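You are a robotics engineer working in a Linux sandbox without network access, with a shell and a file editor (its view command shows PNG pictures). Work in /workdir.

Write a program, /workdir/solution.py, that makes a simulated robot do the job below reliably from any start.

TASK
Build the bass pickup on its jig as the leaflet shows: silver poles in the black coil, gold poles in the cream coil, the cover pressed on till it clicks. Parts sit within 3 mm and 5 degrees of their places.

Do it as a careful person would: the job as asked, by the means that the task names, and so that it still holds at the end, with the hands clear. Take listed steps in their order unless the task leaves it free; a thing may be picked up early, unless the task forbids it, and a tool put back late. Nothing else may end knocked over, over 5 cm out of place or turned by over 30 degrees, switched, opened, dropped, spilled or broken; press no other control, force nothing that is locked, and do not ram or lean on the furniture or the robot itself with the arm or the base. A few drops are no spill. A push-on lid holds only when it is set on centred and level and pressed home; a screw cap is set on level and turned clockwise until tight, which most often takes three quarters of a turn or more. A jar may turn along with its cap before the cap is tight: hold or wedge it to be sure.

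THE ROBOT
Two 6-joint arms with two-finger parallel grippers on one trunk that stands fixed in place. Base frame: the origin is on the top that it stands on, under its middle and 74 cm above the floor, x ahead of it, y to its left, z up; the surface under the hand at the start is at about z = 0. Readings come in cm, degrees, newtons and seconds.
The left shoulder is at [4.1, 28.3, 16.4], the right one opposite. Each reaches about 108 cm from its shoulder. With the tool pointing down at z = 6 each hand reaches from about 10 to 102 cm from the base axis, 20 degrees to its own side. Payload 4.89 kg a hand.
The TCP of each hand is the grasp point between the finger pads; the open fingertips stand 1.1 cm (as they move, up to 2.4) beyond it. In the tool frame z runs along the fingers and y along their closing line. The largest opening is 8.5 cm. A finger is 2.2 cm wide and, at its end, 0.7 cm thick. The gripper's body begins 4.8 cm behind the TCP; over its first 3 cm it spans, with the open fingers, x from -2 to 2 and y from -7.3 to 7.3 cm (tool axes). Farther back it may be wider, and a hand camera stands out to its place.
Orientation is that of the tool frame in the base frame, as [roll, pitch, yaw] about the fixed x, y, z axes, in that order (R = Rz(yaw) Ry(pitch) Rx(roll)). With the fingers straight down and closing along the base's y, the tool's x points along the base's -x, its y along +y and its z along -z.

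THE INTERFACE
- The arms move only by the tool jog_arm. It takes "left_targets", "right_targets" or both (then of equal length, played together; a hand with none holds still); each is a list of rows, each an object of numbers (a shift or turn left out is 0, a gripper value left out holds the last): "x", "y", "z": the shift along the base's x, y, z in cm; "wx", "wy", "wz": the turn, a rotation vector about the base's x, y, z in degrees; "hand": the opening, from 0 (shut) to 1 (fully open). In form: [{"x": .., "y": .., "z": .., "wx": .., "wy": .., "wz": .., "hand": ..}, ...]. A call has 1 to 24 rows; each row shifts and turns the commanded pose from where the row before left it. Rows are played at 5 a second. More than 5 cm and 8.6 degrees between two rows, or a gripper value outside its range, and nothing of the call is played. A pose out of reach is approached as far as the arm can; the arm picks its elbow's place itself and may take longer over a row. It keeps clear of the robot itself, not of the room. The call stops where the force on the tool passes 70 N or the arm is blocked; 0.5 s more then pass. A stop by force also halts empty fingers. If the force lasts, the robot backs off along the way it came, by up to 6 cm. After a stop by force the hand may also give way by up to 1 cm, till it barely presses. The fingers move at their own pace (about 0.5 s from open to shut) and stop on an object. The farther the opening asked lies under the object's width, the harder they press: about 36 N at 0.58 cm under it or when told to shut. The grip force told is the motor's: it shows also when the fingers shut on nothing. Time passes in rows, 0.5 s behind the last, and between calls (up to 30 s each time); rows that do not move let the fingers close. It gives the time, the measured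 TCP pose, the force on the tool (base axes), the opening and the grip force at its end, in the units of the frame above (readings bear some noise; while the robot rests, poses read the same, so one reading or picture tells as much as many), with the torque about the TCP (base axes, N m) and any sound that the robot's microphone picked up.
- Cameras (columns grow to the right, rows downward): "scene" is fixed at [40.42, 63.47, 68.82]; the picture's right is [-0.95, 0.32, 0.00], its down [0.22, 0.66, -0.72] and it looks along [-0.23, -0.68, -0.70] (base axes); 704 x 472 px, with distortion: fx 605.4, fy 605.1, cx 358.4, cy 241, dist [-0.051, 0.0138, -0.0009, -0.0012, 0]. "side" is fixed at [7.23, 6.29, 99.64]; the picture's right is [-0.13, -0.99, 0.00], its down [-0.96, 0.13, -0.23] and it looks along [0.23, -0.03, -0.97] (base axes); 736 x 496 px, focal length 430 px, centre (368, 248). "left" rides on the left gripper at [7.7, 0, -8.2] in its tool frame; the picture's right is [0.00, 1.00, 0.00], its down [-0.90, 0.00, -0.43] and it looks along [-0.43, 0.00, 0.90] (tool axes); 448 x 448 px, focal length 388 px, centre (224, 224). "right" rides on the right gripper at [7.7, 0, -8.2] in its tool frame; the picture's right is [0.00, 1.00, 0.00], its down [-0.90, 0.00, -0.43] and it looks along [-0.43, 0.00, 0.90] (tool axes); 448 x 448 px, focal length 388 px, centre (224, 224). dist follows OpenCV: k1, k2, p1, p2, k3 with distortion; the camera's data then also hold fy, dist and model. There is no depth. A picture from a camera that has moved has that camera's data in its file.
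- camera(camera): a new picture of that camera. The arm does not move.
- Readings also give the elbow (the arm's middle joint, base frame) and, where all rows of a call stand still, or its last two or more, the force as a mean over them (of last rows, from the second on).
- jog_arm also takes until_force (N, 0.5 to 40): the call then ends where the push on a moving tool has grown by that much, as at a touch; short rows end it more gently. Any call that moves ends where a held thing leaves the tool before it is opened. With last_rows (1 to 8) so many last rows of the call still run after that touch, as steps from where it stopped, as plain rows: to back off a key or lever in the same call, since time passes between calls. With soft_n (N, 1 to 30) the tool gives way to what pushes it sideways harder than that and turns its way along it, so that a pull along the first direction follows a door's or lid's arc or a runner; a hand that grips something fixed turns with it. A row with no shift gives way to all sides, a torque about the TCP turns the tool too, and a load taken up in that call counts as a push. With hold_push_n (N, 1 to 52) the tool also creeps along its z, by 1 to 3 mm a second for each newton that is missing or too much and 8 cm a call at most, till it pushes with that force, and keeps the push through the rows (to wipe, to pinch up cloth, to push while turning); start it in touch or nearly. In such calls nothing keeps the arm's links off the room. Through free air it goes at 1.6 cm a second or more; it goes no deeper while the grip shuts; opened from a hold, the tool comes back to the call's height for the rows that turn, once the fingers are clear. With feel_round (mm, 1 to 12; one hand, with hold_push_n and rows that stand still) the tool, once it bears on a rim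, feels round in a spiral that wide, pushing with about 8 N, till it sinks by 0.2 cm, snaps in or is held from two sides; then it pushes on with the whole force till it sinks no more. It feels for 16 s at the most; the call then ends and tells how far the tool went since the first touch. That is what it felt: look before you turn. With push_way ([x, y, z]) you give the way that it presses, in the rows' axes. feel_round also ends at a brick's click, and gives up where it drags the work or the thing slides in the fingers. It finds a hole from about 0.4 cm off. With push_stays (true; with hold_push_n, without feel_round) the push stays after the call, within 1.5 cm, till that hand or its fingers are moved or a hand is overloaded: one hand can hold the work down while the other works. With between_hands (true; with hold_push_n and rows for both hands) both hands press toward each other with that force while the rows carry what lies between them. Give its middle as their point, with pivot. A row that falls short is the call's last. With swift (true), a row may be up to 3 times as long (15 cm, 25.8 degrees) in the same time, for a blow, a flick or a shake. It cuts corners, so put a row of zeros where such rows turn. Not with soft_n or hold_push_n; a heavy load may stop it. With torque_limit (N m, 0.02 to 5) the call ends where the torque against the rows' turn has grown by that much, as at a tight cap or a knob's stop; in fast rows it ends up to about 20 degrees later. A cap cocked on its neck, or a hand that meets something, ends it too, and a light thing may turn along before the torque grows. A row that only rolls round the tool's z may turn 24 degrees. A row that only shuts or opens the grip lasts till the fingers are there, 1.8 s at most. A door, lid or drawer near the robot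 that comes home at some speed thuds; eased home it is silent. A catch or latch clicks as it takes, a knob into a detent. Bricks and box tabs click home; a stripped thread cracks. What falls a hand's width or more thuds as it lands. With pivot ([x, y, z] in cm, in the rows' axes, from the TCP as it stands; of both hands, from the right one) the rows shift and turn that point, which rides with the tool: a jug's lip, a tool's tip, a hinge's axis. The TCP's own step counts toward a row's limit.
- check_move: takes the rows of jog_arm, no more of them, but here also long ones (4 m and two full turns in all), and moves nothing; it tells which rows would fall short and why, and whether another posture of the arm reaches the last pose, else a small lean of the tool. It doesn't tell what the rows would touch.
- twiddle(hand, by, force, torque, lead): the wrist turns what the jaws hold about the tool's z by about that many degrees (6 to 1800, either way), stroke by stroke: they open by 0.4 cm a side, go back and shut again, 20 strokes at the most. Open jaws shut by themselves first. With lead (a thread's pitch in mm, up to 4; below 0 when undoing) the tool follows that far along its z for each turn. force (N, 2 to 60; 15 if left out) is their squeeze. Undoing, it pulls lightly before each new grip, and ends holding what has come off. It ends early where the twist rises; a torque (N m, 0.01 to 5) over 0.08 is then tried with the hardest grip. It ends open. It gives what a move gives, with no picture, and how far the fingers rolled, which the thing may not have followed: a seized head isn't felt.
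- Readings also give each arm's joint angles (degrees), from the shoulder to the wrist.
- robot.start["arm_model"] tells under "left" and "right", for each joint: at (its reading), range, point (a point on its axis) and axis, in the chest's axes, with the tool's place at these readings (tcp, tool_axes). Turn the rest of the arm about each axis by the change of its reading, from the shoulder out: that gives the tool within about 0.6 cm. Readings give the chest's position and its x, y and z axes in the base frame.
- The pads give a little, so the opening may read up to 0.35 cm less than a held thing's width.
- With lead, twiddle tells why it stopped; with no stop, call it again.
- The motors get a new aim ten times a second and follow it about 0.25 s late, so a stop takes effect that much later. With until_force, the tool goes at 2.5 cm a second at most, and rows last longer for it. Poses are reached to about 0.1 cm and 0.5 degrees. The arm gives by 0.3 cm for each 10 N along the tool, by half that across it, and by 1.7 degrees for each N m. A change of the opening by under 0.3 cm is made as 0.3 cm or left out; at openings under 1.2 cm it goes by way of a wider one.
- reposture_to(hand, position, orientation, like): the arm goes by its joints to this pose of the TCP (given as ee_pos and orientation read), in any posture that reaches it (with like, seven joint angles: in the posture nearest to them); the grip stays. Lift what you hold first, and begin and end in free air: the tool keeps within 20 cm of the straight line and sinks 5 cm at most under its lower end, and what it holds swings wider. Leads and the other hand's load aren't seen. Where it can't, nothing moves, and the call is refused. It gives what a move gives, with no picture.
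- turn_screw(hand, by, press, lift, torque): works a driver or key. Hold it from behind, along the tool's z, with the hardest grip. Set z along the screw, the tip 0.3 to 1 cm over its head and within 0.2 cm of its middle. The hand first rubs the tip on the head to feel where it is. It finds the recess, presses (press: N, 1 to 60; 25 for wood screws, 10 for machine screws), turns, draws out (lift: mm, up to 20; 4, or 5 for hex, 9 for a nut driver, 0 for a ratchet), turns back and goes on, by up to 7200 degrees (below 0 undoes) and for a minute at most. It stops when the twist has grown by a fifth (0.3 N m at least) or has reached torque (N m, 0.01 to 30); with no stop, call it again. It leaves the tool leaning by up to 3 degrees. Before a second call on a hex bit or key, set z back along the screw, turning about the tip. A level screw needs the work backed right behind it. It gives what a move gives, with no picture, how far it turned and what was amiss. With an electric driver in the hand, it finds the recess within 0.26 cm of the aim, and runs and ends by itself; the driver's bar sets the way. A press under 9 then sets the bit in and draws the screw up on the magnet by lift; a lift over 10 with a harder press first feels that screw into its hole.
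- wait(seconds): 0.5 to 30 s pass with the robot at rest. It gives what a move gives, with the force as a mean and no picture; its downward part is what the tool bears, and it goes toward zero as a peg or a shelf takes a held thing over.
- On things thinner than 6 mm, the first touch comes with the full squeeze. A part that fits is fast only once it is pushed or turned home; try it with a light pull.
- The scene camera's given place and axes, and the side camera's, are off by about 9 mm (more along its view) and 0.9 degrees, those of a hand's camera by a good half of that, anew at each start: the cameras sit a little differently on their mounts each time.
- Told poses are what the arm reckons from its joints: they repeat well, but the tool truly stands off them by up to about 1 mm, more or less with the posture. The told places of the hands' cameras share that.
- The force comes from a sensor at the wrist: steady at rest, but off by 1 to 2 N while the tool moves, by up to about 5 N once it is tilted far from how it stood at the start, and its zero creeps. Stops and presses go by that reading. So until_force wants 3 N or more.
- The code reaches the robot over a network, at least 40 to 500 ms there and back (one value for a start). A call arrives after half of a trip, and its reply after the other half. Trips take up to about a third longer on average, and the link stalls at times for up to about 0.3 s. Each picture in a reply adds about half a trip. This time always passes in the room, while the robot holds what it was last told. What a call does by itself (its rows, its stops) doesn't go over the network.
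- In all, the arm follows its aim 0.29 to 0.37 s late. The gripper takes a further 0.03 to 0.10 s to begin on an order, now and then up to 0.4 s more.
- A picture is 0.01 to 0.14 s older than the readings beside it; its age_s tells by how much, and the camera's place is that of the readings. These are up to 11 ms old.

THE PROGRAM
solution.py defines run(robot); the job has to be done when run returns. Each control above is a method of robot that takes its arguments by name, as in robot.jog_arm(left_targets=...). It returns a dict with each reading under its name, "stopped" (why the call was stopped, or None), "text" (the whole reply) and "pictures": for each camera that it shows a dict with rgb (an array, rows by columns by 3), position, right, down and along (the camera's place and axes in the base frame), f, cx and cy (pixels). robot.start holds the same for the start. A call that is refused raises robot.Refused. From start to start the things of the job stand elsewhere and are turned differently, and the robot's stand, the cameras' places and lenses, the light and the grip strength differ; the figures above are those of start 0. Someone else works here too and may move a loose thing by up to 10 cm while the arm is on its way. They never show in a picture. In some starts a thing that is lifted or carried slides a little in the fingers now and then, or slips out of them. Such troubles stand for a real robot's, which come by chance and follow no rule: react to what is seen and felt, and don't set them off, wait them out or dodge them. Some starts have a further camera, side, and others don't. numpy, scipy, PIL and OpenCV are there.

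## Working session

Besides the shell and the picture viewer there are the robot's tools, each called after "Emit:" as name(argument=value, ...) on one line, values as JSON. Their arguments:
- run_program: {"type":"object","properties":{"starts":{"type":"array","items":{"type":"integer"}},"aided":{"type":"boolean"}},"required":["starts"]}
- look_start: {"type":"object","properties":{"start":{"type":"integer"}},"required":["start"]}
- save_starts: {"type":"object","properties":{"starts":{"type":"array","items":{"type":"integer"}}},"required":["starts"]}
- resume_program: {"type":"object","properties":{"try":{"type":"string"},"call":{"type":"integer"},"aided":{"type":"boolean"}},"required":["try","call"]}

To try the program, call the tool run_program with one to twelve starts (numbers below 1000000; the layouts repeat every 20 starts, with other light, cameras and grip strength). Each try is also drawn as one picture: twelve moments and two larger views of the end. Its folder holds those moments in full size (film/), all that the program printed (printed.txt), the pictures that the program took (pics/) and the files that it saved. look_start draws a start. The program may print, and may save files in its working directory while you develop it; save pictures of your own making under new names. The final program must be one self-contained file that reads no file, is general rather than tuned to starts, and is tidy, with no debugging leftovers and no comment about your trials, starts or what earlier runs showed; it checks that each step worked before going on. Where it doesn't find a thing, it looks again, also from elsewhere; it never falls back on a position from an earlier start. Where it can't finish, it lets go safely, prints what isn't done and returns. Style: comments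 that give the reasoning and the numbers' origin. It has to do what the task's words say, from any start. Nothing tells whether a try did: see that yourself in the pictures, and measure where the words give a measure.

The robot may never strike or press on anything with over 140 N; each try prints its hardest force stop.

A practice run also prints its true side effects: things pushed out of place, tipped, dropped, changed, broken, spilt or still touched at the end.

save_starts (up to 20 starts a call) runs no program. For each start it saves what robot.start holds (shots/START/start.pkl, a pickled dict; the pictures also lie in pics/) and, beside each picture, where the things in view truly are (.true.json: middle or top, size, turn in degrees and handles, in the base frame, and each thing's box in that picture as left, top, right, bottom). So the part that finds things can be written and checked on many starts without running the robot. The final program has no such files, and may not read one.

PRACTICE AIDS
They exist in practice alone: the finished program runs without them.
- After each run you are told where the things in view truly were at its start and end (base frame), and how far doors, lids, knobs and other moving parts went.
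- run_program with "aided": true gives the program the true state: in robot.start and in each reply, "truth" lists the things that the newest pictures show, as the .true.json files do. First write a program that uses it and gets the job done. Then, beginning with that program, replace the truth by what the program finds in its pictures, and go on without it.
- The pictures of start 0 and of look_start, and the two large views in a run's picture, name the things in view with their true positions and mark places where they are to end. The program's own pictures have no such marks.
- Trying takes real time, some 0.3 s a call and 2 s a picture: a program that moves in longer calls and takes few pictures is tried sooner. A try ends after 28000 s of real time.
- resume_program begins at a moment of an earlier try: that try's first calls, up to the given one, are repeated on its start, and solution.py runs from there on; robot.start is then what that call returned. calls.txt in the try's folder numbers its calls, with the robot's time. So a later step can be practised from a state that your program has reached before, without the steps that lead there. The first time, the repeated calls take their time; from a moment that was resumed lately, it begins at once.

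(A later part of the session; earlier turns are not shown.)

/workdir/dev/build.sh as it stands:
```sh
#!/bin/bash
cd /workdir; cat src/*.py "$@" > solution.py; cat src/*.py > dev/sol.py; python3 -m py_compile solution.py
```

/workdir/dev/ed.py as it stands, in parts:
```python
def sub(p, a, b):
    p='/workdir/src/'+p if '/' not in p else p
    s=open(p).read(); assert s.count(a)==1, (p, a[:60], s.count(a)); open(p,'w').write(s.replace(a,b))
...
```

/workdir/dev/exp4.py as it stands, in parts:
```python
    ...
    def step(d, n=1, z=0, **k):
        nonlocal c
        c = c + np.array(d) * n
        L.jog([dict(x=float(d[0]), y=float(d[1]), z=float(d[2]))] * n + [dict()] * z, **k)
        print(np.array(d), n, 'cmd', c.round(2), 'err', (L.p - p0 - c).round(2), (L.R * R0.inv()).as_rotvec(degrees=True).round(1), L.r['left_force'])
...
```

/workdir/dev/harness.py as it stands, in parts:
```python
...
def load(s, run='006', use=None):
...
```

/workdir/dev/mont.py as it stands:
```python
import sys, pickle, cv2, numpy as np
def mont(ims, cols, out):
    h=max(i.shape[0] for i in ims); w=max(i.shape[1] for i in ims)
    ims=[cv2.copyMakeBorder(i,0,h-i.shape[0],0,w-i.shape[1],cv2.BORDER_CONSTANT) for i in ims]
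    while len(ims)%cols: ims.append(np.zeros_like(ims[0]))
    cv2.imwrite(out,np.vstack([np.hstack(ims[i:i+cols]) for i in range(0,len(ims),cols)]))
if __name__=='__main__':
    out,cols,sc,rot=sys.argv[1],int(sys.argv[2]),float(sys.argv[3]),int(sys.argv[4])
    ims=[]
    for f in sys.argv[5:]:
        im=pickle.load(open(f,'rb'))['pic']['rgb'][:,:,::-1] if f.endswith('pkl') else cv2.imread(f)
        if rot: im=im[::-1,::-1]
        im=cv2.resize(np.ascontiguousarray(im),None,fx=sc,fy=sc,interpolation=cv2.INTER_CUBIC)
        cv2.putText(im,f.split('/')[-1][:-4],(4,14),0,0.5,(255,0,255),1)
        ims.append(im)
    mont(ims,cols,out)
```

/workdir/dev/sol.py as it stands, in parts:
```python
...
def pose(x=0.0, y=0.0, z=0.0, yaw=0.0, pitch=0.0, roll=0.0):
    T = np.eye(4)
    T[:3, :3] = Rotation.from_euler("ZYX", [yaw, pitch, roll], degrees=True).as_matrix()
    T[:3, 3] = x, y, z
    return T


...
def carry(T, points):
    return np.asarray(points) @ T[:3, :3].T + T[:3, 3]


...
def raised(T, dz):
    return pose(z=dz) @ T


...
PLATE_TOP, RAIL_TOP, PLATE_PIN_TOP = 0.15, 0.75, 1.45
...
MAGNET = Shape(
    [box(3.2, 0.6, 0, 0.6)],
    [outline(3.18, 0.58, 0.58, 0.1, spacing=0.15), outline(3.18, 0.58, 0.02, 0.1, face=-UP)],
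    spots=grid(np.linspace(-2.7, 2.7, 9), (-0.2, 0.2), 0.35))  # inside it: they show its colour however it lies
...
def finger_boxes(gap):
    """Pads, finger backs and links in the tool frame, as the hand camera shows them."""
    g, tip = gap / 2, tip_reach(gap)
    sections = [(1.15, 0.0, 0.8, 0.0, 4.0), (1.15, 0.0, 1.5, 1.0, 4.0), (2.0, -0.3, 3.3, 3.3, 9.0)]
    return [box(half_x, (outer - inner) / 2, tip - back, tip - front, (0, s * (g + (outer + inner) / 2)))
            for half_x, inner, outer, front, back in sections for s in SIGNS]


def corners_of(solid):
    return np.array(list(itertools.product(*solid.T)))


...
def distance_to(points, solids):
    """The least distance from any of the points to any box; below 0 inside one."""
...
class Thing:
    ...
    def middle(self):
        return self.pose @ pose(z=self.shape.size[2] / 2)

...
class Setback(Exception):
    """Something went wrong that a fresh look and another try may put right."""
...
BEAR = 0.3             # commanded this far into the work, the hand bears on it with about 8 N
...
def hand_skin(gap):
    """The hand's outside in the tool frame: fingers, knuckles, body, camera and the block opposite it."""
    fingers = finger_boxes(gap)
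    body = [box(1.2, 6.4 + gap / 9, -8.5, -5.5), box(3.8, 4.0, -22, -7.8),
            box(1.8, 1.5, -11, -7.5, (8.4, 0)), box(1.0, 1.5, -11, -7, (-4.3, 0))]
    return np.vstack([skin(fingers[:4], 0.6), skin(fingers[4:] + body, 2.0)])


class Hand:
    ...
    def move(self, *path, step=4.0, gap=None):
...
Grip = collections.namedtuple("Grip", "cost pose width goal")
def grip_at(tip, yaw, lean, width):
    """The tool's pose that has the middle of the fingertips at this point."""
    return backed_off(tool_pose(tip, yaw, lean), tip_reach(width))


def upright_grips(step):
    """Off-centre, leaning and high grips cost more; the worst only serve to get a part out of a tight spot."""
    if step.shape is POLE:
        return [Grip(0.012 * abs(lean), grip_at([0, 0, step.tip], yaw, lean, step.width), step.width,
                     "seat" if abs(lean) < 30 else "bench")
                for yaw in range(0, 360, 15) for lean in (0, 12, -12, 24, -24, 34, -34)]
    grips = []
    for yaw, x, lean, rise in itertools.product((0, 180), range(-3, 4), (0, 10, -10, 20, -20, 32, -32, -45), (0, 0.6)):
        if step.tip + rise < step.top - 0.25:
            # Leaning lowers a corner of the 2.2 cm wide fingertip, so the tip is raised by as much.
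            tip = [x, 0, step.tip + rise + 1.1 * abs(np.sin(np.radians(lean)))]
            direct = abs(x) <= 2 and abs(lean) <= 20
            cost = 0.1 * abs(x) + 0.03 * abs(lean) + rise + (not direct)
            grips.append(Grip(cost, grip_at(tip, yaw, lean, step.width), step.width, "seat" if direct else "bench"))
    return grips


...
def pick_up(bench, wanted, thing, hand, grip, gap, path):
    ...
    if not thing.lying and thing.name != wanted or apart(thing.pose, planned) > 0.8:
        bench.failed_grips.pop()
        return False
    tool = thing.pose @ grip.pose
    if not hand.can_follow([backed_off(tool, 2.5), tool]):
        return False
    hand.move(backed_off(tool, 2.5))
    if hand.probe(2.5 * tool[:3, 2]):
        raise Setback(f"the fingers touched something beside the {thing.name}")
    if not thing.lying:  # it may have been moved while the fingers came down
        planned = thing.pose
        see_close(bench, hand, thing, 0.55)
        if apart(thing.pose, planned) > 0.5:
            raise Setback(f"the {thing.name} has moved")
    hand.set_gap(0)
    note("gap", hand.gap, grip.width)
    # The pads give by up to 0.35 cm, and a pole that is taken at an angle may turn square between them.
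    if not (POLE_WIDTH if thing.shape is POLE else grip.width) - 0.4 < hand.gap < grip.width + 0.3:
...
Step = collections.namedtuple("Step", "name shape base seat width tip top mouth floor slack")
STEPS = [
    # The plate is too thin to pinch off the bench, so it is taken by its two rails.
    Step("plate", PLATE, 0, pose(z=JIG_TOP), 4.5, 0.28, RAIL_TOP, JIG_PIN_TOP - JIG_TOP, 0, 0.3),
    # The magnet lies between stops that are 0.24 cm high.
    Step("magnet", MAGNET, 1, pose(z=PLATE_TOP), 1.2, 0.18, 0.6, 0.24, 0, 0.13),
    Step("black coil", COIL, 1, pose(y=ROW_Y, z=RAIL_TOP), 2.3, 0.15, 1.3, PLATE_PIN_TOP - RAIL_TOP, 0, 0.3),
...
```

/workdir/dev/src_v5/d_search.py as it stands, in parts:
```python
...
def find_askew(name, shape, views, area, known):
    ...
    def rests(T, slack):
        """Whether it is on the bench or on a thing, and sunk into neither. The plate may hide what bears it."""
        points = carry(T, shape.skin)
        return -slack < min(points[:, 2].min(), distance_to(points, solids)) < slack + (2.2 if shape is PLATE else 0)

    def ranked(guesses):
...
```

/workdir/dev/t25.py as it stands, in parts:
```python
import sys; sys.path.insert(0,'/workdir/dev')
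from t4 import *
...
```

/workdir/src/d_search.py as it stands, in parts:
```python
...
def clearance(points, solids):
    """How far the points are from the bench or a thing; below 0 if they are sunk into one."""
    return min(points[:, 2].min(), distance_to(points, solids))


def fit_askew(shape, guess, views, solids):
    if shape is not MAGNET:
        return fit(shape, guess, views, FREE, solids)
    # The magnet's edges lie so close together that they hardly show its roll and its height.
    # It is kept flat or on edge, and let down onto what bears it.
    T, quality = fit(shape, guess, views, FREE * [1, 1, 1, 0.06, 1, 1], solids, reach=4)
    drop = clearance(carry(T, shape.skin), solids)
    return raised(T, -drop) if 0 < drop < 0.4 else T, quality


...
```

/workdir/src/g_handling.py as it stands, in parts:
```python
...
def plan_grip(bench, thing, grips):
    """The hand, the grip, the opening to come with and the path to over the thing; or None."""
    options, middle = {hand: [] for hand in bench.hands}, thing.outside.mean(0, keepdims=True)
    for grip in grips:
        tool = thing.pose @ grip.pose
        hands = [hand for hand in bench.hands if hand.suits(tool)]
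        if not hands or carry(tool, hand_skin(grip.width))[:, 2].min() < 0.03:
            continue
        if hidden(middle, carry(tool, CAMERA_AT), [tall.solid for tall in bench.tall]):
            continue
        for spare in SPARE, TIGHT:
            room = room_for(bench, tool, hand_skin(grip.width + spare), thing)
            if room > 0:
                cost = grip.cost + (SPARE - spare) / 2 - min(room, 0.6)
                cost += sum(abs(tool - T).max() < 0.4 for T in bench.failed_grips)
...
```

```bash
cd /workdir && cat runs/01[4-9]_start*/moves.txt | grep -o "stopped in row [0-9]* ([a-z ]*): [a-z ]*" | sed 's/row [0-9]*//' | sort | uniq -c; cat runs/01[4-9]_start*/moves.txt | grep -v "None\|changed by as much\|^CHECK" | cut -c1-330 | head -20; grep -A3 -B3 "magnet" runs/019_start126/notes.txt | cut -c1-220 | sed -n 1,90p
```

```text
     34 stopped in  (left hand): it sank and bears again
    466 stopped in  (left hand): the force on the tool changed by as much as was asked
     14 stopped in  (left hand): the held thing left the tool
      6 stopped in  (right hand): it sank and bears again
    435 stopped in  (right hand): the force on the tool changed by as much as was asked
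     10 stopped in  (right hand): the held thing left the tool
#89 t680.2 r 21 {} at [ -3.37 -11.42  11.17] yaw 84 tw 3/-2 off [ 3.75 -1.17  2.71] [-7.8  2.4 24. ] gap 2.18 F [ 0.9  0.6 -0.5] it fell short ["right hand out of reach, approached as far as the arm can: row 16 (row 16: the arm would meet the robot's body; short by 1.2 cm and 6.0 degrees)"]
#23 t159.1 r 2 {'hold_push_n': 8, 'feel_round': 3, 'push_way': [0, 0, -1]} at [29.83  5.76  4.98] yaw 90 tw 43/-43 off [ 0.01  0.02 -0.47] [-1.6  0.1 -0.1] gap 4.49 F [-0.3 -0.1  1. ] stopped in row 2 (right hand): it sank and bears again, or is held from two sides; the commanded pose is now the measured one []
#66 t520.2 r 2 {'hold_push_n': 8, 'feel_round': 3, 'push_way': [0, 0, -1]} at [28.79  6.9   7.8 ] yaw 90 tw 40/-40 off [ 0.14 -0.09  0.28] [ 0.4  0.8 -0.2] gap 0.92 F [-1.6  0.8  0.8] stopped in row 2 (right hand): it sank and bears again, or is held from two sides; the commanded pose is now the measured one []
#67 t537.4 r 2 {'hold_push_n': 8, 'feel_round': 3, 'push_way': [0, 0, -1]} at [28.44  7.27  7.83] yaw 90 tw 38/-38 off [-0.23  0.31  0.3 ] [-0.6 -0.6 -0.3] gap 0.92 F [1.5 0.7 1.9] stopped in row 2 (right hand): it sank and bears again, or is held from two sides; the commanded pose is now the measured one []
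#73 t621.2 l 2 {'hold_push_n': 8, 'feel_round': 3, 'push_way': [0, 0, -1]} at [28.28  6.95  7.85] yaw -89 tw -50/-50 off [-0.24  0.01  0.32] [-0.1 -0.8  0.5] gap 0.92 F [ 1.7 -0.9  1.2] stopped in row 2 (left hand): it sank and bears again, or is held from two sides; the commanded pose is now the measured one []
#74 t641.2 l 2 {'hold_push_n': 8, 'feel_round': 3, 'push_way': [0, 0, -1]} at [28.68  6.73  7.8 ] yaw -90 tw -51/-51 off [ 0.14 -0.23  0.27] [ 0.8  0.5 -0. ] gap 0.92 F [ 0.  -0.9  1.8] stopped in row 2 (left hand): it sank and bears again, or is held from two sides; the commanded pose is now the measured one []
#85 t758.1 l 2 {'hold_push_n': 8, 'feel_round': 3, 'push_way': [0, 0, -1]} at [28.35  7.24  7.99] yaw -90 tw -57/-57 off [-0.29 -0.29  0.31] [ 0.9 -0.6 -0.2] gap 0.92 F [0.5 0.5 1.9] stopped in row 2 (left hand): it sank and bears again, or is held from two sides; the commanded pose is now the measured one []
#92 t863.8 l 2 {'hold_push_n': 8, 'feel_round': 3, 'push_way': [0, 0, -1]} at [28.38  6.88  7.83] yaw -90 tw -51/-51 off [-0.13 -0.24  0.31] [ 0.6 -0.7 -0.5] gap 0.95 F [ 1.  -0.3  2.2] stopped in row 2 (left hand): it sank and bears again, or is held from two sides; the commanded pose is now the measured one []
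#93 t883.1 l 2 {'hold_push_n': 8, 'feel_round': 3, 'push_way': [0, 0, -1]} at [28.77  6.92  7.8 ] yaw -90 tw -53/-53 off [ 0.24 -0.04  0.28] [ 0.   1.1 -0.7] gap 0.92 F [-2.1 -1.1  1. ] stopped in row 2 (left hand): it sank and bears again, or is held from two sides; the commanded pose is now the measured one []
#99 t954.1 l 2 {'hold_push_n': 8, 'feel_round': 3, 'push_way': [0, 0, -1]} at [28.49  7.15  7.83] yaw -90 tw -51/-51 off [-0.03  0.19 -0.25] [ 0.3 -0.8 -0.2] gap 0.92 F [-0.1 -0.8  1.7] stopped in row 2 (left hand): it sank and bears again, or is held from two sides; the commanded pose is now the measured one []
#106 t1063.3 l 2 {'hold_push_n': 8, 'feel_round': 3, 'push_way': [0, 0, -1]} at [28.79  6.72  7.8 ] yaw -90 tw -52/-52 off [ 0.24 -0.4   0.28] [0.3 1.2 0.1] gap 0.92 F [-2.2  0.1  1.7] stopped in row 2 (left hand): it sank and bears again, or is held from two sides; the commanded pose is now the measured one []
#107 t1077.8 l 2 {'hold_push_n': 8, 'feel_round': 3, 'push_way': [0, 0, -1]} at [28.58  6.9   7.84] yaw -90 tw -52/-52 off [ 0.05 -0.26 -0.37] [-0.4 -0.3 -0.5] gap 0.92 F [-0.1 -0.3  2.4] stopped in row 2 (left hand): it sank and bears again, or is held from two sides; the commanded pose is now the measured one []
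#113 t1154.0 l 2 {'hold_push_n': 8, 'feel_round': 3, 'push_way': [0, 0, -1]} at [28.44  6.79  7.82] yaw -90 tw -51/-51 off [-0.16 -0.36  0.3 ] [ 0.5 -0.7 -0. ] gap 0.92 F [1.4 0.5 0.8] stopped in row 2 (left hand): it sank and bears again, or is held from two sides; the commanded pose is now the measured one []
#114 t1173.5 l 2 {'hold_push_n': 8, 'feel_round': 3, 'push_way': [0, 0, -1]} at [28.81  6.9   7.81] yaw -90 tw -52/-52 off [ 0.28 -0.1   0.3 ] [0.5 1.3 0.1] gap 0.92 F [-2.7 -0.7  1.7] stopped in row 2 (left hand): it sank and bears again, or is held from two sides; the commanded pose is now the measured one []
#120 t1246.0 l 2 {'hold_push_n': 8, 'feel_round': 3, 'push_way': [0, 0, -1]} at [28.38  6.87  7.83] yaw -90 tw -50/-50 off [-0.26 -0.24  0.3 ] [ 0.6 -0.9  0.2] gap 0.95 F [ 0.2 -0.2  1.2] stopped in row 2 (left hand): it sank and bears again, or is held from two sides; the commanded pose is now the measured one []
#128 t1382.6 l 2 {'hold_push_n': 8, 'feel_round': 3, 'push_way': [0, 0, -1]} at [28.82  6.96  7.81] yaw -91 tw -53/-53 off [ 0.2  -0.12  0.27] [ 0.4  1.2 -0.6] gap 0.92 F [-2.7 -0.1  1.1] stopped in row 2 (left hand): it sank and bears again, or is held from two sides; the commanded pose is now the measured one []
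#134 t1455.4 l 2 {'hold_push_n': 8, 'feel_round': 3, 'push_way': [0, 0, -1]} at [28.36  7.11  7.86] yaw -90 tw -51/-51 off [-0.3   0.09  0.34] [-0.1 -1.2 -0.4] gap 0.95 F [-0.6  0.5  2.3] stopped in row 2 (left hand): it sank and bears again, or is held from two sides; the commanded pose is now the measured one []
#141 t1557.7 l 2 {'hold_push_n': 8, 'feel_round': 3, 'push_way': [0, 0, -1]} at [28.34  6.87  7.82] yaw -90 tw -50/-50 off [-0.32 -0.25  0.32] [ 0.7 -0.8  0.3] gap 0.95 F [0.  0.5 1.4] stopped in row 2 (left hand): it sank and bears again, or is held from two sides; the commanded pose is now the measured one []
#142 t1577.7 l 2 {'hold_push_n': 8, 'feel_round': 3, 'push_way': [0, 0, -1]} at [28.25  7.07  7.85] yaw -89 tw -50/-50 off [-0.33  0.06  0.32] [-0.  -1.1  0.1] gap 0.95 F [0.  0.5 1.7] stopped in row 2 (left hand): it sank and bears again, or is held from two sides; the commanded pose is now the measured one []
#148 t1659.1 l 2 {'hold_push_n': 8, 'feel_round': 3, 'push_way': [0, 0, -1]} at [28.81  7.02  7.79] yaw -90 tw -52/-52 off [ 0.26 -0.14  0.25] [0.8 1.4 0.4] gap 0.92 F [-3.1 -0.2  1.9] stopped in row 2 (left hand): it sank and bears again, or is held from two sides; the commanded pose is now the measured one []
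#8 mount left 0.96 [0.40 0.92 0.36 | 0.5 -0.1 -0.3] [24.76 8.07 0.00 | 0.1 -0.2 90.0]
#18 mount right 0.96 [-0.17 0.24 0.50 | 0.1 -0.3 -0.3] [24.77 8.00 0.08 | 0.1 -0.1 90.1]
#19 askew plate 0.98 [37.  20.9  1.3] 4
#19 stock [('plate', [37.0, 20.9, 1.3], 4, 0.98), ('cover', [38.5, -10.5, 0.0], 0, 0.89), ('rack', [23.3, -9.5, 0.0], 0, 1.0), ('cream coil', [34.2, 7.6, 0.0], 0, 1.0), ('black coil', [20.5, 18.9, 0.0], 0, 0.98), ('magne
#19 ===== plate
#19 plan left plate [37.  20.9  1.3] tilt 4 cost -0.50 lean 4 1.2 seat 4.5
#20 close plate plate 0.99 [0.00 0.01 -0.00 | 0.2 -0.5 0.1] [1.06 0.81 0.27]
--
#22 set 0.04 let go 0.0 [-2.3  1.7  9.2]
#23 jig 0.98 [-0.02 -0.01 -0.02 | -0.0 0.0 -0.1]
#24 seated? plate plate 0.96 [0.02 0.01 0.07] [-0.01 -0.01 -0.02 | -0.7 -0.2 0.2]
#27 stock [('magnet', [41.9, 21.4, 1.0], 0, 0.97)]
#27 ===== magnet
#27 plan left magnet [41.9 21.4  1. ] tilt 0 cost -0.31 lean 0 1.2 seat 1.2
#28 close magnet magnet 0.99 [0.04 0.04 -0.00 | 0.0 -0.0 0.1] [0.49 0.51 0.56]
#29 close magnet magnet 0.83 [-0.03 0.03 -0.00 | -0.0 -0.0 -0.2] [0.33 0.34 0.36]
#29 gap 0.0 1.2
#29 SETBACK the fingers missed the magnet
#32 stock [('magnet', [42.8, 21.8, 1.0], 0, 0.97)]
#32 plan left magnet [42.8 21.8  1. ] tilt 0 cost -0.31 lean 0 1.2 seat 1.2
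#33 close magnet magnet 1.0 [0.01 0.03 -0.00 | 0.0 -0.0 0.1] [0.5  0.5  0.56]
#34 close magnet magnet 0.9 [0.02 0.01 -0.00 | -0.0 -0.0 -0.3] [0.3  0.31 0.35]
#34 gap 0.0 1.2
#34 SETBACK the fingers missed the magnet
#37 stock [('magnet', [44.7, 23.0, 0.0], 0, 0.91)]
#37 plan left magnet [44.7 23.   0. ] tilt 0 cost 1.81 lean 32 1.2 bench 1.2
#38 close magnet magnet 0.99 [0.08 0.05 -0.00 | -0.0 0.0 0.0] [0.62 0.63 0.71]
#39 close magnet magnet 0.98 [0.01 -0.02 -0.00 | -0.0 -0.0 0.2] [0.75 0.79 0.88]
#39 gap 0.0 1.2
#39 SETBACK the fingers missed the magnet
#42 stock [('magnet', [44.6, 23.0, 0.0], 0, 1.0)]
#42 plan left magnet [44.6 23.   0. ] tilt 0 cost 1.79 lean 32 1.2 bench 1.2
#43 close magnet magnet 1.0 [-0.02 0.06 -0.00 | 0.0 -0.0 -0.0] [0.65 0.68 0.77]
#44 close magnet magnet 0.94 [-0.04 -0.01 -0.00 | 0.0 -0.0 0.0] [0.66 0.68 0.76]
#44 gap 0.0 1.2
#44 SETBACK the fingers missed the magnet
#47 stock [('magnet', [44.7, 23.0, 0.0], 0, 1.0)]
#47 plan left magnet [44.7 23.   0. ] tilt 0 cost 1.95 lean 45 1.2 bench 1.2
#48 close magnet magnet 1.0 [-0.04 0.08 -0.00 | 0.0 -0.0 -0.1] [0.69 0.71 0.8 ]
#49 close magnet magnet 1.0 [0.01 -0.03 -0.00 | 0.0 -0.0 0.1] [0.64 0.67 0.75]
#49 gap 0.0 1.2
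#49 SETBACK the fingers missed the magnet
#52 stock [('magnet', [44.6, 23.0, 0.0], 0, 1.0)]
#52 plan left magnet [44.6 23.   0. ] tilt 0 cost 2.79 lean 32 1.2 bench 1.2
#53 close magnet magnet 0.99 [0.02 0.03 -0.00 | -0.0 0.0 0.2] [0.57 0.59 0.67]
#54 close magnet magnet 0.97 [0.01 0.01 -0.00 | -0.0 0.0 0.0] [0.74 0.76 0.85]
#54 gap 0.0 1.2
#54 SETBACK the fingers missed the magnet
#57 stock [('magnet', [44.7, 23.0, 0.0], 0, 1.0)]
#57 plan left magnet [44.7 23.   0. ] tilt 0 cost 2.83 lean 32 1.2 bench 1.2
#58 close magnet magnet 1.0 [0.02 0.07 -0.00 | 0.0 -0.0 -0.0] [0.67 0.69 0.78]
#59 close magnet magnet 0.91 [-0.05 -0.01 -0.00 | 0.0 -0.0 -0.1] [0.65 0.67 0.76]
#59 gap 0.0 1.2
#59 SETBACK the fingers missed the magnet
#62 stock [('magnet', [44.7, 23.0, 0.0], 0, 1.0)]
#72 stock [('cover', [38.4, -10.5, 0.0], 0, 0.9), ('cream coil', [34.2, 7.6, 0.0], 0, 1.0), ('black coil', [20.5, 18.9, 0.0], 0, 0.99), ('magnet', [44.6, 23.1, 0.0], 0, 0.88), ('plate rest', [34.4, 18.6, 0.0], 0, 1.0), (
#82 stock [('cover', [38.5, -10.6, 0.0], 0, 0.91), ('cream coil', [34.2, 7.6, 0.0], 0, 0.99), ('black coil', [20.5, 18.9, 0.0], 0, 0.99), ('magnet', [44.7, 23.0, 0.0], 0, 0.97), ('plate rest', [34.4, 18.6, 0.0], 0, 1.0),
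```

```bash
cd /workdir && bash dev/build.sh dev/debug.py && python3 - <<'E'
import pickle, numpy as np
s=pickle.load(open('runs/019_start126/shots.pkl','rb'))
for i in range(25,63):
    for f in s[i]['fits']:
        if f['shape']=='MAGNET' and f['q']>0.8: print(i, f['T'][:3,3].round(2), round(np.degrees(np.arctan2(f['T'][1,0],f['T'][0,0])),1), round(f['q'],2), f['leeway'][2], s[i]['tool'][:3,3].round(2), s[i]['gap'])
E
grep "^#2[89] \|^#3[3489] \|^#4[34] " runs/019_start126/moves.txt | cut -c1-200; python3 dev/show.py 019_start126 view/a.png 4 1 28 29 33 34 38 39 43 44
```

```text
27 [41.87 21.44  0.86] 110.7 0.97 1.0 [37.48 22.01 19.58] 8.51
28 [41.82 21.46  1.  ] 110.9 0.99 0.002 [41.86 21.45  9.64] 2.36
29 [41.8  21.43  1.  ] 110.7 0.83 0.002 [41.77 21.42  3.67] 2.36
32 [42.83 21.83  0.85] 116.4 0.97 1.0 [42.25 22.51 19.61] 8.51
33 [42.8  21.82  1.  ] 116.5 1.0 0.002 [42.85 21.87  9.62] 2.43
34 [42.78 21.83  1.  ] 116.3 0.9 0.002 [42.86 21.83  3.63] 2.43
37 [44.66 22.98 -0.16] 112.2 0.91 1.0 [43.23 22.91 19.57] 8.51
38 [44.58 23.03 -0.  ] 112.2 0.99 0.002 [41.84 29.93  7.98] 2.49
39 [44.6  23.05 -0.  ] 112.5 0.98 0.002 [43.01 27.05  2.87] 2.49
42 [44.64 23.01 -0.05] 112.2 1.0 1.0 [45.04 24.14 19.57] 8.51
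43 [44.6  22.96 -0.  ] 112.2 1.0 0.002 [41.85 29.95  7.97] 2.36
44 [44.62 22.93 -0.  ] 112.2 0.94 0.002 [43.02 26.95  2.86] 2.36
47 [44.66 23.   -0.07] 112.2 1.0 1.0 [45.01 24.   19.56] 8.51
48 [44.6  22.93 -0.  ] 112.1 1.0 0.002 [41.29 31.31  6.97] 2.36
49 [44.62 22.95 -0.  ] 112.2 1.0 0.002 [42.84 27.32  2.7 ] 2.36
52 [44.65 23.   -0.11] 112.2 1.0 1.0 [45.06 24.02 19.58] 8.51
53 [44.61 23.01 -0.  ] 112.3 0.99 0.002 [41.85 29.96  7.99] 2.39
54 [44.6  23.02 -0.  ] 112.4 0.97 0.002 [43.   26.98  2.88] 2.39
57 [44.67 22.97 -0.2 ] 112.2 1.0 1.0 [45.05 24.14 19.58] 8.51
58 [44.6  22.96 -0.  ] 112.2 1.0 0.002 [41.88 29.89  7.96] 2.39
59 [44.63 22.92 -0.  ] 112.1 0.91 0.002 [43.04 26.94  2.85] 2.39
62 [44.66 22.99 -0.14] 112.2 1.0 1.0 [45.05 23.98 19.56] 8.51
#28 t171.3 l 2 {} at [41.79 21.53  6.16] yaw -69 tw -59/-59 off [-0.03  0.07  0.02] [-0.   0.1 -0.2] gap 2.36 F [-0.3 -0.1 -0.4] None []
#28 t174.9 l 14 {'until_force': 5} at [41.77 21.42  3.67] yaw -69 tw -58/-58 off [-0.05 -0.04  0.03] [-0.   0.1 -0.3] gap 2.36 F [0.  0.  0.2] None []
#29 t176.5 l 1 {} at [41.79 21.42  3.91] yaw -69 tw -58/-58 off [-0.03 -0.04  0.27] [-0.   0.1 -0.3] gap 0.0 F [-1.1  0.5  7.1] None []
#29 t178.1 l 1 {} at [41.78 21.42  3.95] yaw -69 tw -58/-58 off [-0.04 -0.04  0.31] [ 0.1  0.1 -0.3] gap 0.61 F [-0.2  0.3  1.2] None []
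#29 t180.1 l 6 {} at [41.8  21.44  8.14] yaw -69 tw -59/-58 off [ 0.01  0.02 -0.31] [-0.1 -0.  -0. ] gap 0.61 F [ 0.   0.4 -0.3] None []
#29 t181.4 l 1 {} at [41.81 21.44  8.14] yaw -69 tw -58/-58 off [0.01 0.   0.  ] [-0.  -0.   0.4] gap 8.51 F [ 0.   0.5 -0.3] None []
#29 t186.8 l 22 {} at [41.64 20.37 19.6 ] yaw 80 tw 86/85 off [0.04 0.08 0.03] [0.1 0.1 0.4] gap 8.51 F [-0.5  0.2  0. ] None []
#33 t200.3 l 2 {} at [42.76 21.84  6.15] yaw -64 tw -53/-53 off [-0.04  0.02  0.01] [ 0.3 -0.2 -0. ] gap 2.43 F [-0.2  0.4  0.3] None []
#33 t203.8 l 14 {'until_force': 5} at [42.86 21.83  3.63] yaw -64 tw -53/-53 off [ 0.06  0.01 -0.01] [ 0.3 -0.2 -0. ] gap 2.43 F [-0.2  0.5  0.1] None []
#34 t205.2 l 1 {} at [42.84 21.84  3.6 ] yaw -63 tw -53/-53 off [ 0.04  0.02 -0.04] [ 0.2 -0.2  0.5] gap 0.0 F [-0.3  0.1  0. ] None []
#34 t206.4 l 1 {} at [42.84 21.84  3.6 ] yaw -63 tw -53/-53 off [ 0.04  0.02 -0.04] [ 0.2 -0.2  0.5] gap 0.61 F [-0.3  0.1  0.1] None []
#34 t208.4 l 6 {} at [42.8  21.85  8.15] yaw -63 tw -53/-53 off [-0.    0.03  0.01] [ 0.2 -0.2  0.5] gap 0.61 F [-0.1  0.   0.1] None []
#34 t210.0 l 1 {} at [42.8  21.84  8.13] yaw -63 tw -53/-53 off [-0.    0.02 -0.01] [ 0.2 -0.2  0.5] gap 8.51 F [ 0.   0.1 -0.1] None []
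#34 t215.3 l 22 {} at [42.58 20.73 19.55] yaw 80 tw 85/85 off [-0.    0.04 -0.02] [0.2 0.4 0.3] gap 8.51 F [-0.5  0.6  0.1] None []
#38 t230.5 l 2 {} at [42.44 28.21  5.02] yaw -67 tw -89/-89 off [-0.02 -0.03  0.05] [-0.1  0.2  0.5] gap 2.49 F [-0.2 -0.1  1.2] None []
#38 t234.1 l 14 {'until_force': 5} at [43.01 27.05  2.87] yaw -67 tw -86/-86 off [0.05 0.04 0.02] [-0.1  0.2  0.5] gap 2.49 F [-0.1 -0.5  1.5] None []
#39 t235.9 l 1 {} at [43.01 27.05  2.86] yaw -67 tw -86/-86 off [0.05 0.04 0.01] [-0.1  0.2  0.5] gap 0.0 F [-0.2 -0.1  1.3] None []
#39 t237.1 l 1 {} at [43.01 27.05  2.86] yaw -67 tw -86/-86 off [0.05 0.04 0.01] [-0.1  0.2  0.5] gap 0.61 F [-0.2 -0.5  1.3] None []
#39 t239.3 l 6 {} at [42.08 29.24  6.65] yaw -67 tw -91/-91 off [ 0.02  0.02 -0.02] [-0.1  0.2  0.5] gap 0.61 F [-0.3  0.1  1. ] None []
#39 t240.9 l 1 {} at [42.08 29.23  6.64] yaw -67 tw -91/-91 off [ 0.02  0.01 -0.03] [-0.1  0.2  0.5] gap 8.51 F [-0.3 -0.1  1.1] None []
#39 t248.0 l 27 {} at [44.4  21.92 19.56] yaw 80 tw 83/82 off [-0.    0.01 -0.01] [0.  0.2 0.1] gap 8.51 F [-0.2  0.4 -0.2] None []
#43 t268.3 l 2 {} at [42.51 28.18  5.01] yaw 113 tw 91/91 off [0.04 0.01 0.04] [-0.3  0.4  0.4] gap 2.36 F [-0.2 -0.4  1.1] None []
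#43 t271.8 l 14 {'until_force': 5} at [43.02 26.95  2.86] yaw 113 tw 94/94 off [0.05 0.01 0.01] [-0.2  0.3  0.4] gap 2.36 F [0.1 0.1 1.6] None []
#44 t273.2 l 1 {} at [43.02 26.95  2.85] yaw 113 tw 94/94 off [0.05 0.01 0.  ] [-0.3  0.4  0.4] gap 0.0 F [ 0.1 -0.2  1.4] None []
#44 t274.4 l 1 {} at [43.02 26.95  2.85] yaw 113 tw 94/94 off [0.05 0.01 0.  ] [-0.3  0.4  0.4] gap 0.61 F [ 0.  -0.1  1.2] None []
#44 t276.4 l 6 {} at [42.1  29.2   6.69] yaw 113 tw 89/88 off [0.03 0.05 0.02] [-0.2  0.3  0.4] gap 0.61 F [ 0.4 -0.1  1.3] None []
#44 t278.0 l 1 {} at [42.08 29.2   6.68] yaw 113 tw 89/88 off [0.01 0.05 0.01] [-0.3  0.4  0.4] gap 8.51 F [ 0.5 -0.6  1. ] None []
#44 t281.1 l 10 {} at [44.41 21.84 19.58] yaw 80 tw 83/83 off [-0.01  0.05  0.01] [-0.1  0.1  0.4] gap 8.51 F [0.  0.1 0.1] None []
```

View /workdir/view/a.png

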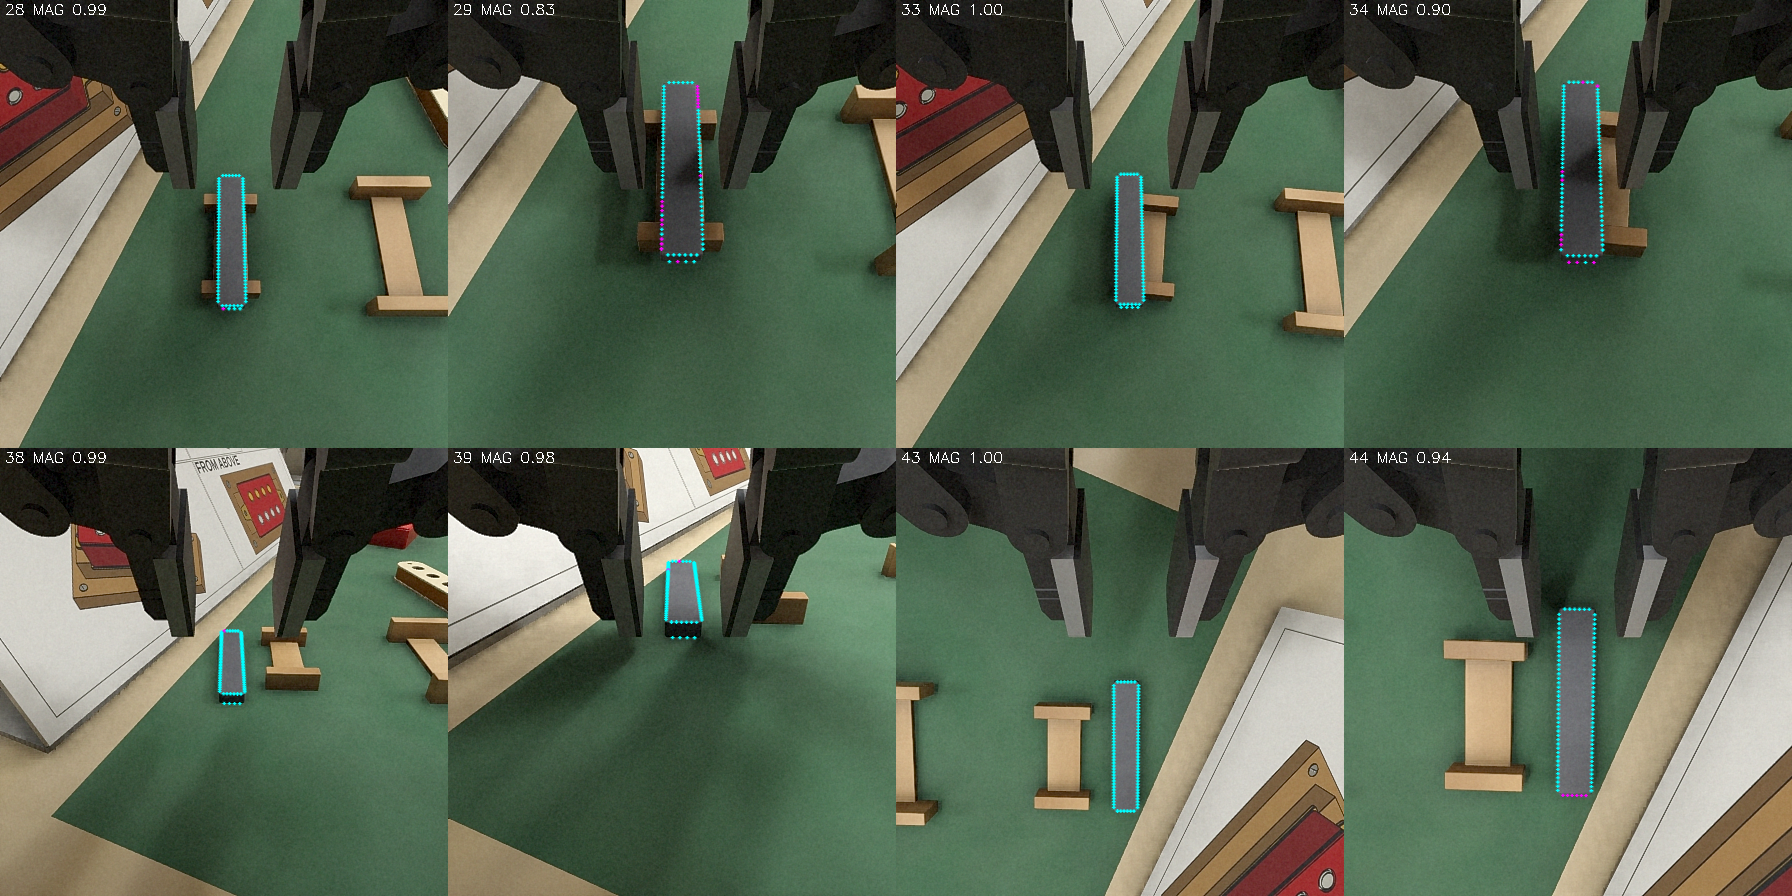

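```bash
cd /workdir && cat > /tmp/e.py <<'E'
import sys; sys.path.insert(0,'/workdir/dev')
from ed import sub
sub('g_handling.py','''        if step.tip + rise < step.top - 0.25:
            # Leaning lowers a corner of the 2.2 cm wide fingertip, so the tip is raised by as much.
            tip = [x, 0, step.tip + rise + 1.1 * abs(np.sin(np.radians(lean)))]
            direct = abs(x) <= 2 and abs(lean) <= 20
            cost = 0.1 * abs(x) + 0.03 * abs(lean) + rise + (not direct)
            grips.append(Grip(cost, grip_at(tip, yaw, lean, step.width), step.width, "seat" if direct else "bench"))
''','''        # Leaning lowers a corner of the 2.2 cm wide fingertip. That corner then does the gripping, so it is put
        # at the tip's height, and must lie on the part's side: the shortest, the magnet's, ends at 3.2 cm.
        corner = carry(pose(yaw=yaw, pitch=-lean), [-1.1 * np.sign(lean), 0, 0])
        if step.tip + rise < step.top - 0.25 and abs(x + corner[0]) < 3.1:
            tool = grip_at([x, 0, step.tip + rise - corner[2]], yaw, lean, step.width)
            # In the magnet's seat, its stops leave the fingers only the middle.
            direct = abs(x) <= (0 if step.shape is MAGNET else 2) and abs(lean) <= 20
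            cost = 0.1 * abs(x) + 0.03 * abs(lean) + rise + (not direct)
            grips.append(Grip(cost, tool, step.width, "seat" if direct else "bench"))
''')
sub('g_handling.py','''        raise Setback(f"the fingers touched something beside the {thing.name}")
''','''        if np.linalg.norm((tool - hand.tool)[:3, 3]) > BEAR:
            raise Setback(f"the fingers touched something beside the {thing.name}")
        hand.move(tool)  # they only graze what it lies on
''')
sub('h_job.py','''    # The magnet lies between stops that are 0.24 cm high.
    Step("magnet", MAGNET, 1, pose(z=PLATE_TOP), 1.2, 0.18, 0.6, 0.24, 0, 0.13),''','''    # The magnet is so low that the pads need all of its side. It lies between stops that are 0.24 cm high.
    Step("magnet", MAGNET, 1, pose(z=PLATE_TOP), 1.2, 0.05, 0.6, 0.24, 0, 0.13),''')
E
python3 /tmp/e.py && bash dev/build.sh dev/debug.py && cd dev && python3 - <<'E'
from sol import *
for st in STEPS[:4]+STEPS[-1:]:
    gs=upright_grips(st)
    lows=np.array([min(carry(g.pose,np.vstack([corners_of(p) for p in finger_boxes(st.width)[:2]])),key=lambda p:p[2]) for g in gs])
    print(st.name,len(gs),sum(g.goal=='seat' for g in gs),np.unique(lows[:,2].round(2)),abs(lows[:,0]).max().round(2), min(carry(g.pose,hand_skin(st.width))[:,2].min() for g in gs).round(3))
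E
cd ..; grep -h -B3 "^#[0-9]* set " runs/01[6-9]*/notes.txt | grep -A3 "" >/dev/null; python3 - <<'E'
import glob,re
v=[]
for f in glob.glob('/workdir/runs/01[6-9]*/notes.txt'):
    cur=None
    for l in open(f):
        if '=====' in l: cur=l.split('=====')[1].strip()
        if cur=='magnet' and re.match(r'#\d+ set ',l): v.append(float(l.split()[2]))
print(sorted(v))
E
```

```text
plate 98 50 [0.24 0.25 0.26 0.27 0.28] 4.15 0.245
magnet 98 10 [0.01 0.02 0.03 0.04 0.05] 4.15 0.015
black coil 196 100 [0.11 0.12 0.13 0.14 0.15 0.71 0.72 0.73 0.74 0.75] 4.15 0.115
cream coil 98 50 [0.86 0.87 0.88 0.89 0.9 ] 4.15 0.865
cover 196 100 [0.96 0.97 0.98 0.99 1.   1.56 1.57 1.58 1.59 1.6 ] 4.15 0.965
[-0.1, -0.08, -0.08, -0.08, -0.06, -0.06, -0.06, -0.05, -0.05, -0.04, -0.04, -0.03, -0.03, -0.03, -0.02, -0.02, -0.02, -0.01, -0.01, -0.0, -0.0, 0.0, 0.0, 0.01, 0.01, 0.02, 0.02, 0.03, 0.05, 0.05, 0.05, 0.19]
```

```bash
cd /workdir && cat > /tmp/e.py <<'E'
import sys; sys.path.insert(0,'/workdir/dev')
from ed import sub
sub('g_handling.py','[:, 2].min() < 0.03:','[:, 2].min() < 0:')
sub('d_search.py','''    drop = clearance(carry(T, shape.skin), solids)
    return raised(T, -drop) if 0 < drop < 0.4 else T, quality''','''    points = carry(T, shape.skin)
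    drop = min(points[:, 2].min(), max(distance_to(points, solids), 0))
    return raised(T, -drop) if drop < 0.4 else T, quality''')
E
python3 /tmp/e.py && cat > dev/slides.py <<'E'

# forced slides: the first plan for each of these parts is thrown away
_plan = plan_grip
_forced = set(FORCED)
def plan_grip(bench, thing, grips):
    if thing.name in _forced:
        _forced.discard(thing.name)
        return None
    return _plan(bench, thing, grips)
E
echo 'FORCED=["plate","magnet","black coil","cover"]' > dev/cfg.py; bash dev/build.sh dev/debug.py dev/cfg.py dev/slides.py
```

```text
(no output)
```

Emit:
run_program(starts=[126,127,3,8])

```text
start 126: the program ran to its end; ended at 936 s after 570 calls; force stops 0; side effects: none; picture: runs/023_start126/film.png
truly, at the start (base frame, cm): base plate middle [37.2, 20.9, 2.0], turned -56.0 degrees; bar magnet middle [41.9, 21.4, 1.3], turned -69.0 degrees; black coil middle [20.5, 18.9, 0.7], turned 21.0 degrees; silver pole piece middle [15.7, 7.5, 1.1], turned 111.0 degrees; silver pole piece middle [23.8, -25.0, 1.1], turned 34.0 degrees; silver pole piece middle [12.2, -1.2, 1.1], turned -65.0 degrees; silver pole piece middle [42.1, -0.9, 1.1], turned -178.0 degrees; cream coil middle [34.2, 7.5, 0.7], turned -57.0 degrees; gold pole piece middle [15.3, -12.9, 1.1], turned 5.0 degrees; gold pole piece middle [9.5, -7.3, 1.1], turned -67.0 degrees; gold pole piece middle [30.5, -23.1, 1.1], turned 98.0 degrees; gold pole piece middle [31.6, -19.2, 1.1], turned 82.0 degrees; bass cover middle [38.5, -10.5, 1.1], turned -100.0 degrees; leaflet middle [57.8, 10.6, 13.3], turned -91.0 degrees; magnet rest middle [41.9, 21.4, 0.5], turned -69.0 degrees; plate rest middle [34.4, 18.6,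 0.7], turned -69.0 degrees
truly, at the end (base frame, cm): base plate middle [24.8, 8.0, 3.2], turned -90.0 degrees; bar magnet middle [24.8, 7.9, 2.9], turned -90.0 degrees; black coil middle [23.5, 7.9, 3.9], turned -90.0 degrees; silver pole piece middle [23.5, 7.0, 3.7], turned 69.0 degrees; silver pole piece middle [23.5, 5.1, 3.7], turned 105.0 degrees; silver pole piece middle [23.5, 8.9, 3.7], turned -11.0 degrees; silver pole piece middle [23.5, 10.8, 3.7], turned -113.0 degrees; cream coil middle [26.0, 7.9, 3.9], turned -90.0 degrees; gold pole piece middle [26.0, 6.9, 3.7], turned 49.0 degrees; gold pole piece middle [26.0, 10.8, 3.7], turned -48.0 degrees; gold pole piece middle [26.0, 5.1, 3.7], turned 167.0 degrees; gold pole piece middle [26.0, 8.9, 3.7], turned 161.0 degrees; bass cover middle [24.8, 8.0, 3.7], turned -90.0 degrees; switch tip middle [34.3, 46.5, 1.6], turned -90.0 degrees; control knob middle [42.8, 55.3, 1.0], turned -90.0 degrees; knurled nut middle [30.3, 46.5, 1.8], turned -90.0 degrees
Setback: the silver pole slipped out.
Setback: the cover isn't where it was.
The pickup is built and its cover has clicked.
pictures 111 cpu 133

start 127: the program ran to its end; ended at 817 s after 507 calls; force stops 0; side effects: none; picture: runs/023_start127/film.png
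truly, at the start (base frame, cm): base plate middle [10.2, 7.2, 0.8], turned -90.0 degrees; bar magnet middle [24.6, 26.7, 1.3], turned -74.0 degrees; black coil middle [35.7, 23.3, 0.7], turned 87.0 degrees; silver pole piece middle [18.2, -26.2, 1.1], turned 30.0 degrees; silver pole piece middle [8.8, -8.2, 1.1], turned 12.0 degrees; silver pole piece middle [3.7, -16.5, 1.1], turned -166.0 degrees; silver pole piece middle [24.6, 18.2, 1.1], turned -35.0 degrees; cream coil middle [32.5, 7.0, 0.7], turned -114.0 degrees; gold pole piece middle [28.9, 17.2, 1.1], turned -158.0 degrees; gold pole piece middle [33.3, 14.5, 1.1], turned -33.0 degrees; gold pole piece middle [8.2, 15.9, 1.1], turned 150.0 degrees; gold pole piece middle [23.6, -23.1, 1.1], turned -13.0 degrees; bass cover middle [31.3, -10.3, 1.1], turned 70.0 degrees; leaflet middle [52.5, 11.0, 13.3], turned -89.0 degrees; control knob middle [37.8, 55.3, 1.0], turned -90.0 degrees
truly, at the end (base frame, cm): base plate middle [19.8, 8.0, 3.2], turned -90.0 degrees; bar magnet middle [19.9, 7.9, 2.9], turned -90.0 degrees; black coil middle [18.6, 7.9, 3.9], turned 90.0 degrees; silver pole piece middle [18.6, 5.1, 3.7], turned 114.0 degrees; silver pole piece middle [18.6, 7.0, 3.7], turned 22.0 degrees; silver pole piece middle [18.6, 8.9, 3.7], turned -136.0 degrees; silver pole piece middle [18.6, 10.8, 3.7], turned -97.0 degrees; cream coil middle [21.1, 7.9, 3.9], turned -90.0 degrees; gold pole piece middle [21.1, 8.9, 3.7], turned 139.0 degrees; gold pole piece middle [21.0, 10.8, 3.7], turned -95.0 degrees; gold pole piece middle [21.1, 7.0, 3.7], turned 119.0 degrees; gold pole piece middle [21.1, 5.1, 3.7], turned 65.0 degrees; bass cover middle [19.8, 8.0, 3.7], turned 90.0 degrees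; control knob middle [37.8, 55.3, 1.0], turned -90.0 degrees; switch tip middle [29.3, 46.5, 1.6], turned -90.0 degrees; leaflet middle [52.5, 11.0, 13.3], turned -89.0 degrees
Setback: the magnet isn't where it was.
Setback: the left arm stopped: stopped in row 1 (left hand): the held thing left the tool; the commanded pose is now the measured one.
The pickup is built and its cover has clicked.
pictures 100 cpu 99

start 3: the program ran to its end; ended at 846 s after 458 calls; force stops 0; side effects: none; picture: runs/023_start3/film.png
truly, at the start (base frame, cm): base plate middle [38.1, 15.3, 2.0], turned -12.0 degrees; bar magnet middle [35.9, 11.8, 1.3], turned -89.0 degrees; black coil middle [40.2, -1.1, 0.7], turned -106.0 degrees; silver pole piece middle [14.4, 6.1, 1.1], turned -41.0 degrees; silver pole piece middle [44.3, -29.2, 1.1], turned 67.0 degrees; silver pole piece middle [20.1, -9.7, 1.1], turned -137.0 degrees; silver pole piece middle [37.1, -23.6, 1.1], turned 137.0 degrees; cream coil middle [38.3, -12.8, 0.7], turned 84.0 degrees; gold pole piece middle [43.9, -9.7, 1.1], turned -34.0 degrees; gold pole piece middle [15.5, -5.9, 1.1], turned 89.0 degrees; gold pole piece middle [23.8, -9.8, 1.1], turned 45.0 degrees; gold pole piece middle [7.2, -9.8, 1.1], turned 131.0 degrees; bass cover middle [13.4, -19.8, 1.1], turned 103.0 degrees; leaflet middle [61.1, -4.8, 13.3], turned -91.0 degrees; magnet rest middle [35.9, 11.8, 0.5], turned -89.0 degrees; pole rack middle [28.3, -19.5, 0.7], turned -90.0 degrees
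truly, at the end (base frame, cm): base plate middle [29.8, -2.0, 3.2], turned -90.0 degrees; bar magnet middle [29.8, -2.0, 2.9], turned -90.0 degrees; black coil middle [28.6, -2.1, 3.9], turned -90.0 degrees; silver pole piece middle [28.6, -3.0, 3.7], turned -72.0 degrees; silver pole piece middle [28.6, 0.8, 3.7], turned 165.0 degrees; silver pole piece middle [28.6, -1.1, 3.7], turned -94.0 degrees; silver pole piece middle [28.6, -4.9, 3.7], turned -146.0 degrees; cream coil middle [31.0, -2.1, 3.9], turned 90.0 degrees; gold pole piece middle [31.0, 0.8, 3.7], turned 21.0 degrees; gold pole piece middle [31.0, -3.0, 3.7], turned 118.0 degrees; gold pole piece middle [31.0, -4.9, 3.7], turned 91.0 degrees; gold pole piece middle [31.0, -1.1, 3.7], turned 162.0 degrees; bass cover middle [29.8, -2.0, 3.7], turned 90.0 degrees; control knob middle [47.8, 45.3, 1.0], turned -90.0 degrees; switch tip middle [39.3, 36.5, 1.6], turned -90.0 degrees; knurled nut middle [35.3, 36.5, 1.8], turned -90.0 degrees
The pickup is built and its cover has clicked.
pictures 93 cpu 96

start 8: the program ran to its end; ended at 951 s after 506 calls; force stops 1, the hardest at 70 N; side effects: none; picture: runs/023_start8/film.png
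truly, at the start (base frame, cm): base plate middle [43.4, 24.1, 0.8], turned -96.0 degrees; bar magnet middle [39.8, 15.6, 1.3], turned -126.0 degrees; black coil middle [13.3, 0.8, 0.7], turned 127.0 degrees; silver pole piece middle [38.8, 2.6, 1.1], turned 23.0 degrees; silver pole piece middle [35.8, 6.9, 1.1], turned 176.0 degrees; silver pole piece middle [14.8, -9.8, 1.1], turned -148.0 degrees; cream coil middle [37.1, -6.8, 0.7], turned -67.0 degrees; gold pole piece middle [38.9, -14.1, 1.1], turned -157.0 degrees; gold pole piece middle [47.7, -5.1, 1.1], turned 60.0 degrees; gold pole piece middle [20.4, -4.3, 1.1], turned -111.0 degrees; gold pole piece middle [21.2, 5.9, 1.1], turned 71.0 degrees; bass cover middle [25.8, -33.4, 1.1], turned 168.0 degrees; leaflet middle [61.7, -4.7, 13.3], turned -89.0 degrees; magnet rest middle [39.8, 15.6, 0.5], turned -126.0 degrees; plate rest middle [33.3, 20.2, 0.7], turned -126.0 degrees; switch tip middle [39.3, 36.5, 1.6], turned -90.0 degrees
truly, at the end (base frame, cm): base plate middle [29.8, -2.0, 3.2], turned 90.0 degrees; bar magnet middle [29.8, -2.1, 2.9], turned 90.0 degrees; black coil middle [28.6, -2.0, 3.9], turned 90.0 degrees; silver pole piece middle [28.6, 0.8, 3.7], turned -43.0 degrees; silver pole piece middle [28.6, -1.1, 3.7], turned 113.0 degrees; silver pole piece middle [28.6, -4.9, 3.7], turned -103.0 degrees; cream coil middle [31.0, -2.0, 3.9], turned -90.0 degrees; gold pole piece middle [31.0, -4.9, 3.7], turned -76.0 degrees; gold pole piece middle [31.0, -3.0, 3.7], turned 119.0 degrees; gold pole piece middle [31.0, 0.9, 3.7], turned -73.0 degrees; gold pole piece middle [31.0, -1.0, 3.7], turned 22.0 degrees; bass cover middle [29.8, -2.0, 3.7], turned -89.0 degrees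; control knob middle [47.8, 45.3, 1.0], turned -90.0 degrees; control knob middle [47.8, 50.9, 1.0], turned -90.0 degrees; pickup cover middle [39.3, 45.3, 0.9], turned -86.0 degrees; switch tip middle [39.3, 36.5, 1.6], turned -90.0 degrees
Setback: the left arm stopped: stopped in row 4 (left hand): the force on the tool passed its limit at 70 N (the readings are from after the stop); the commanded pose is now the measured one.
The pickup is built and its cover has clicked.
pictures 100 cpu 100
```

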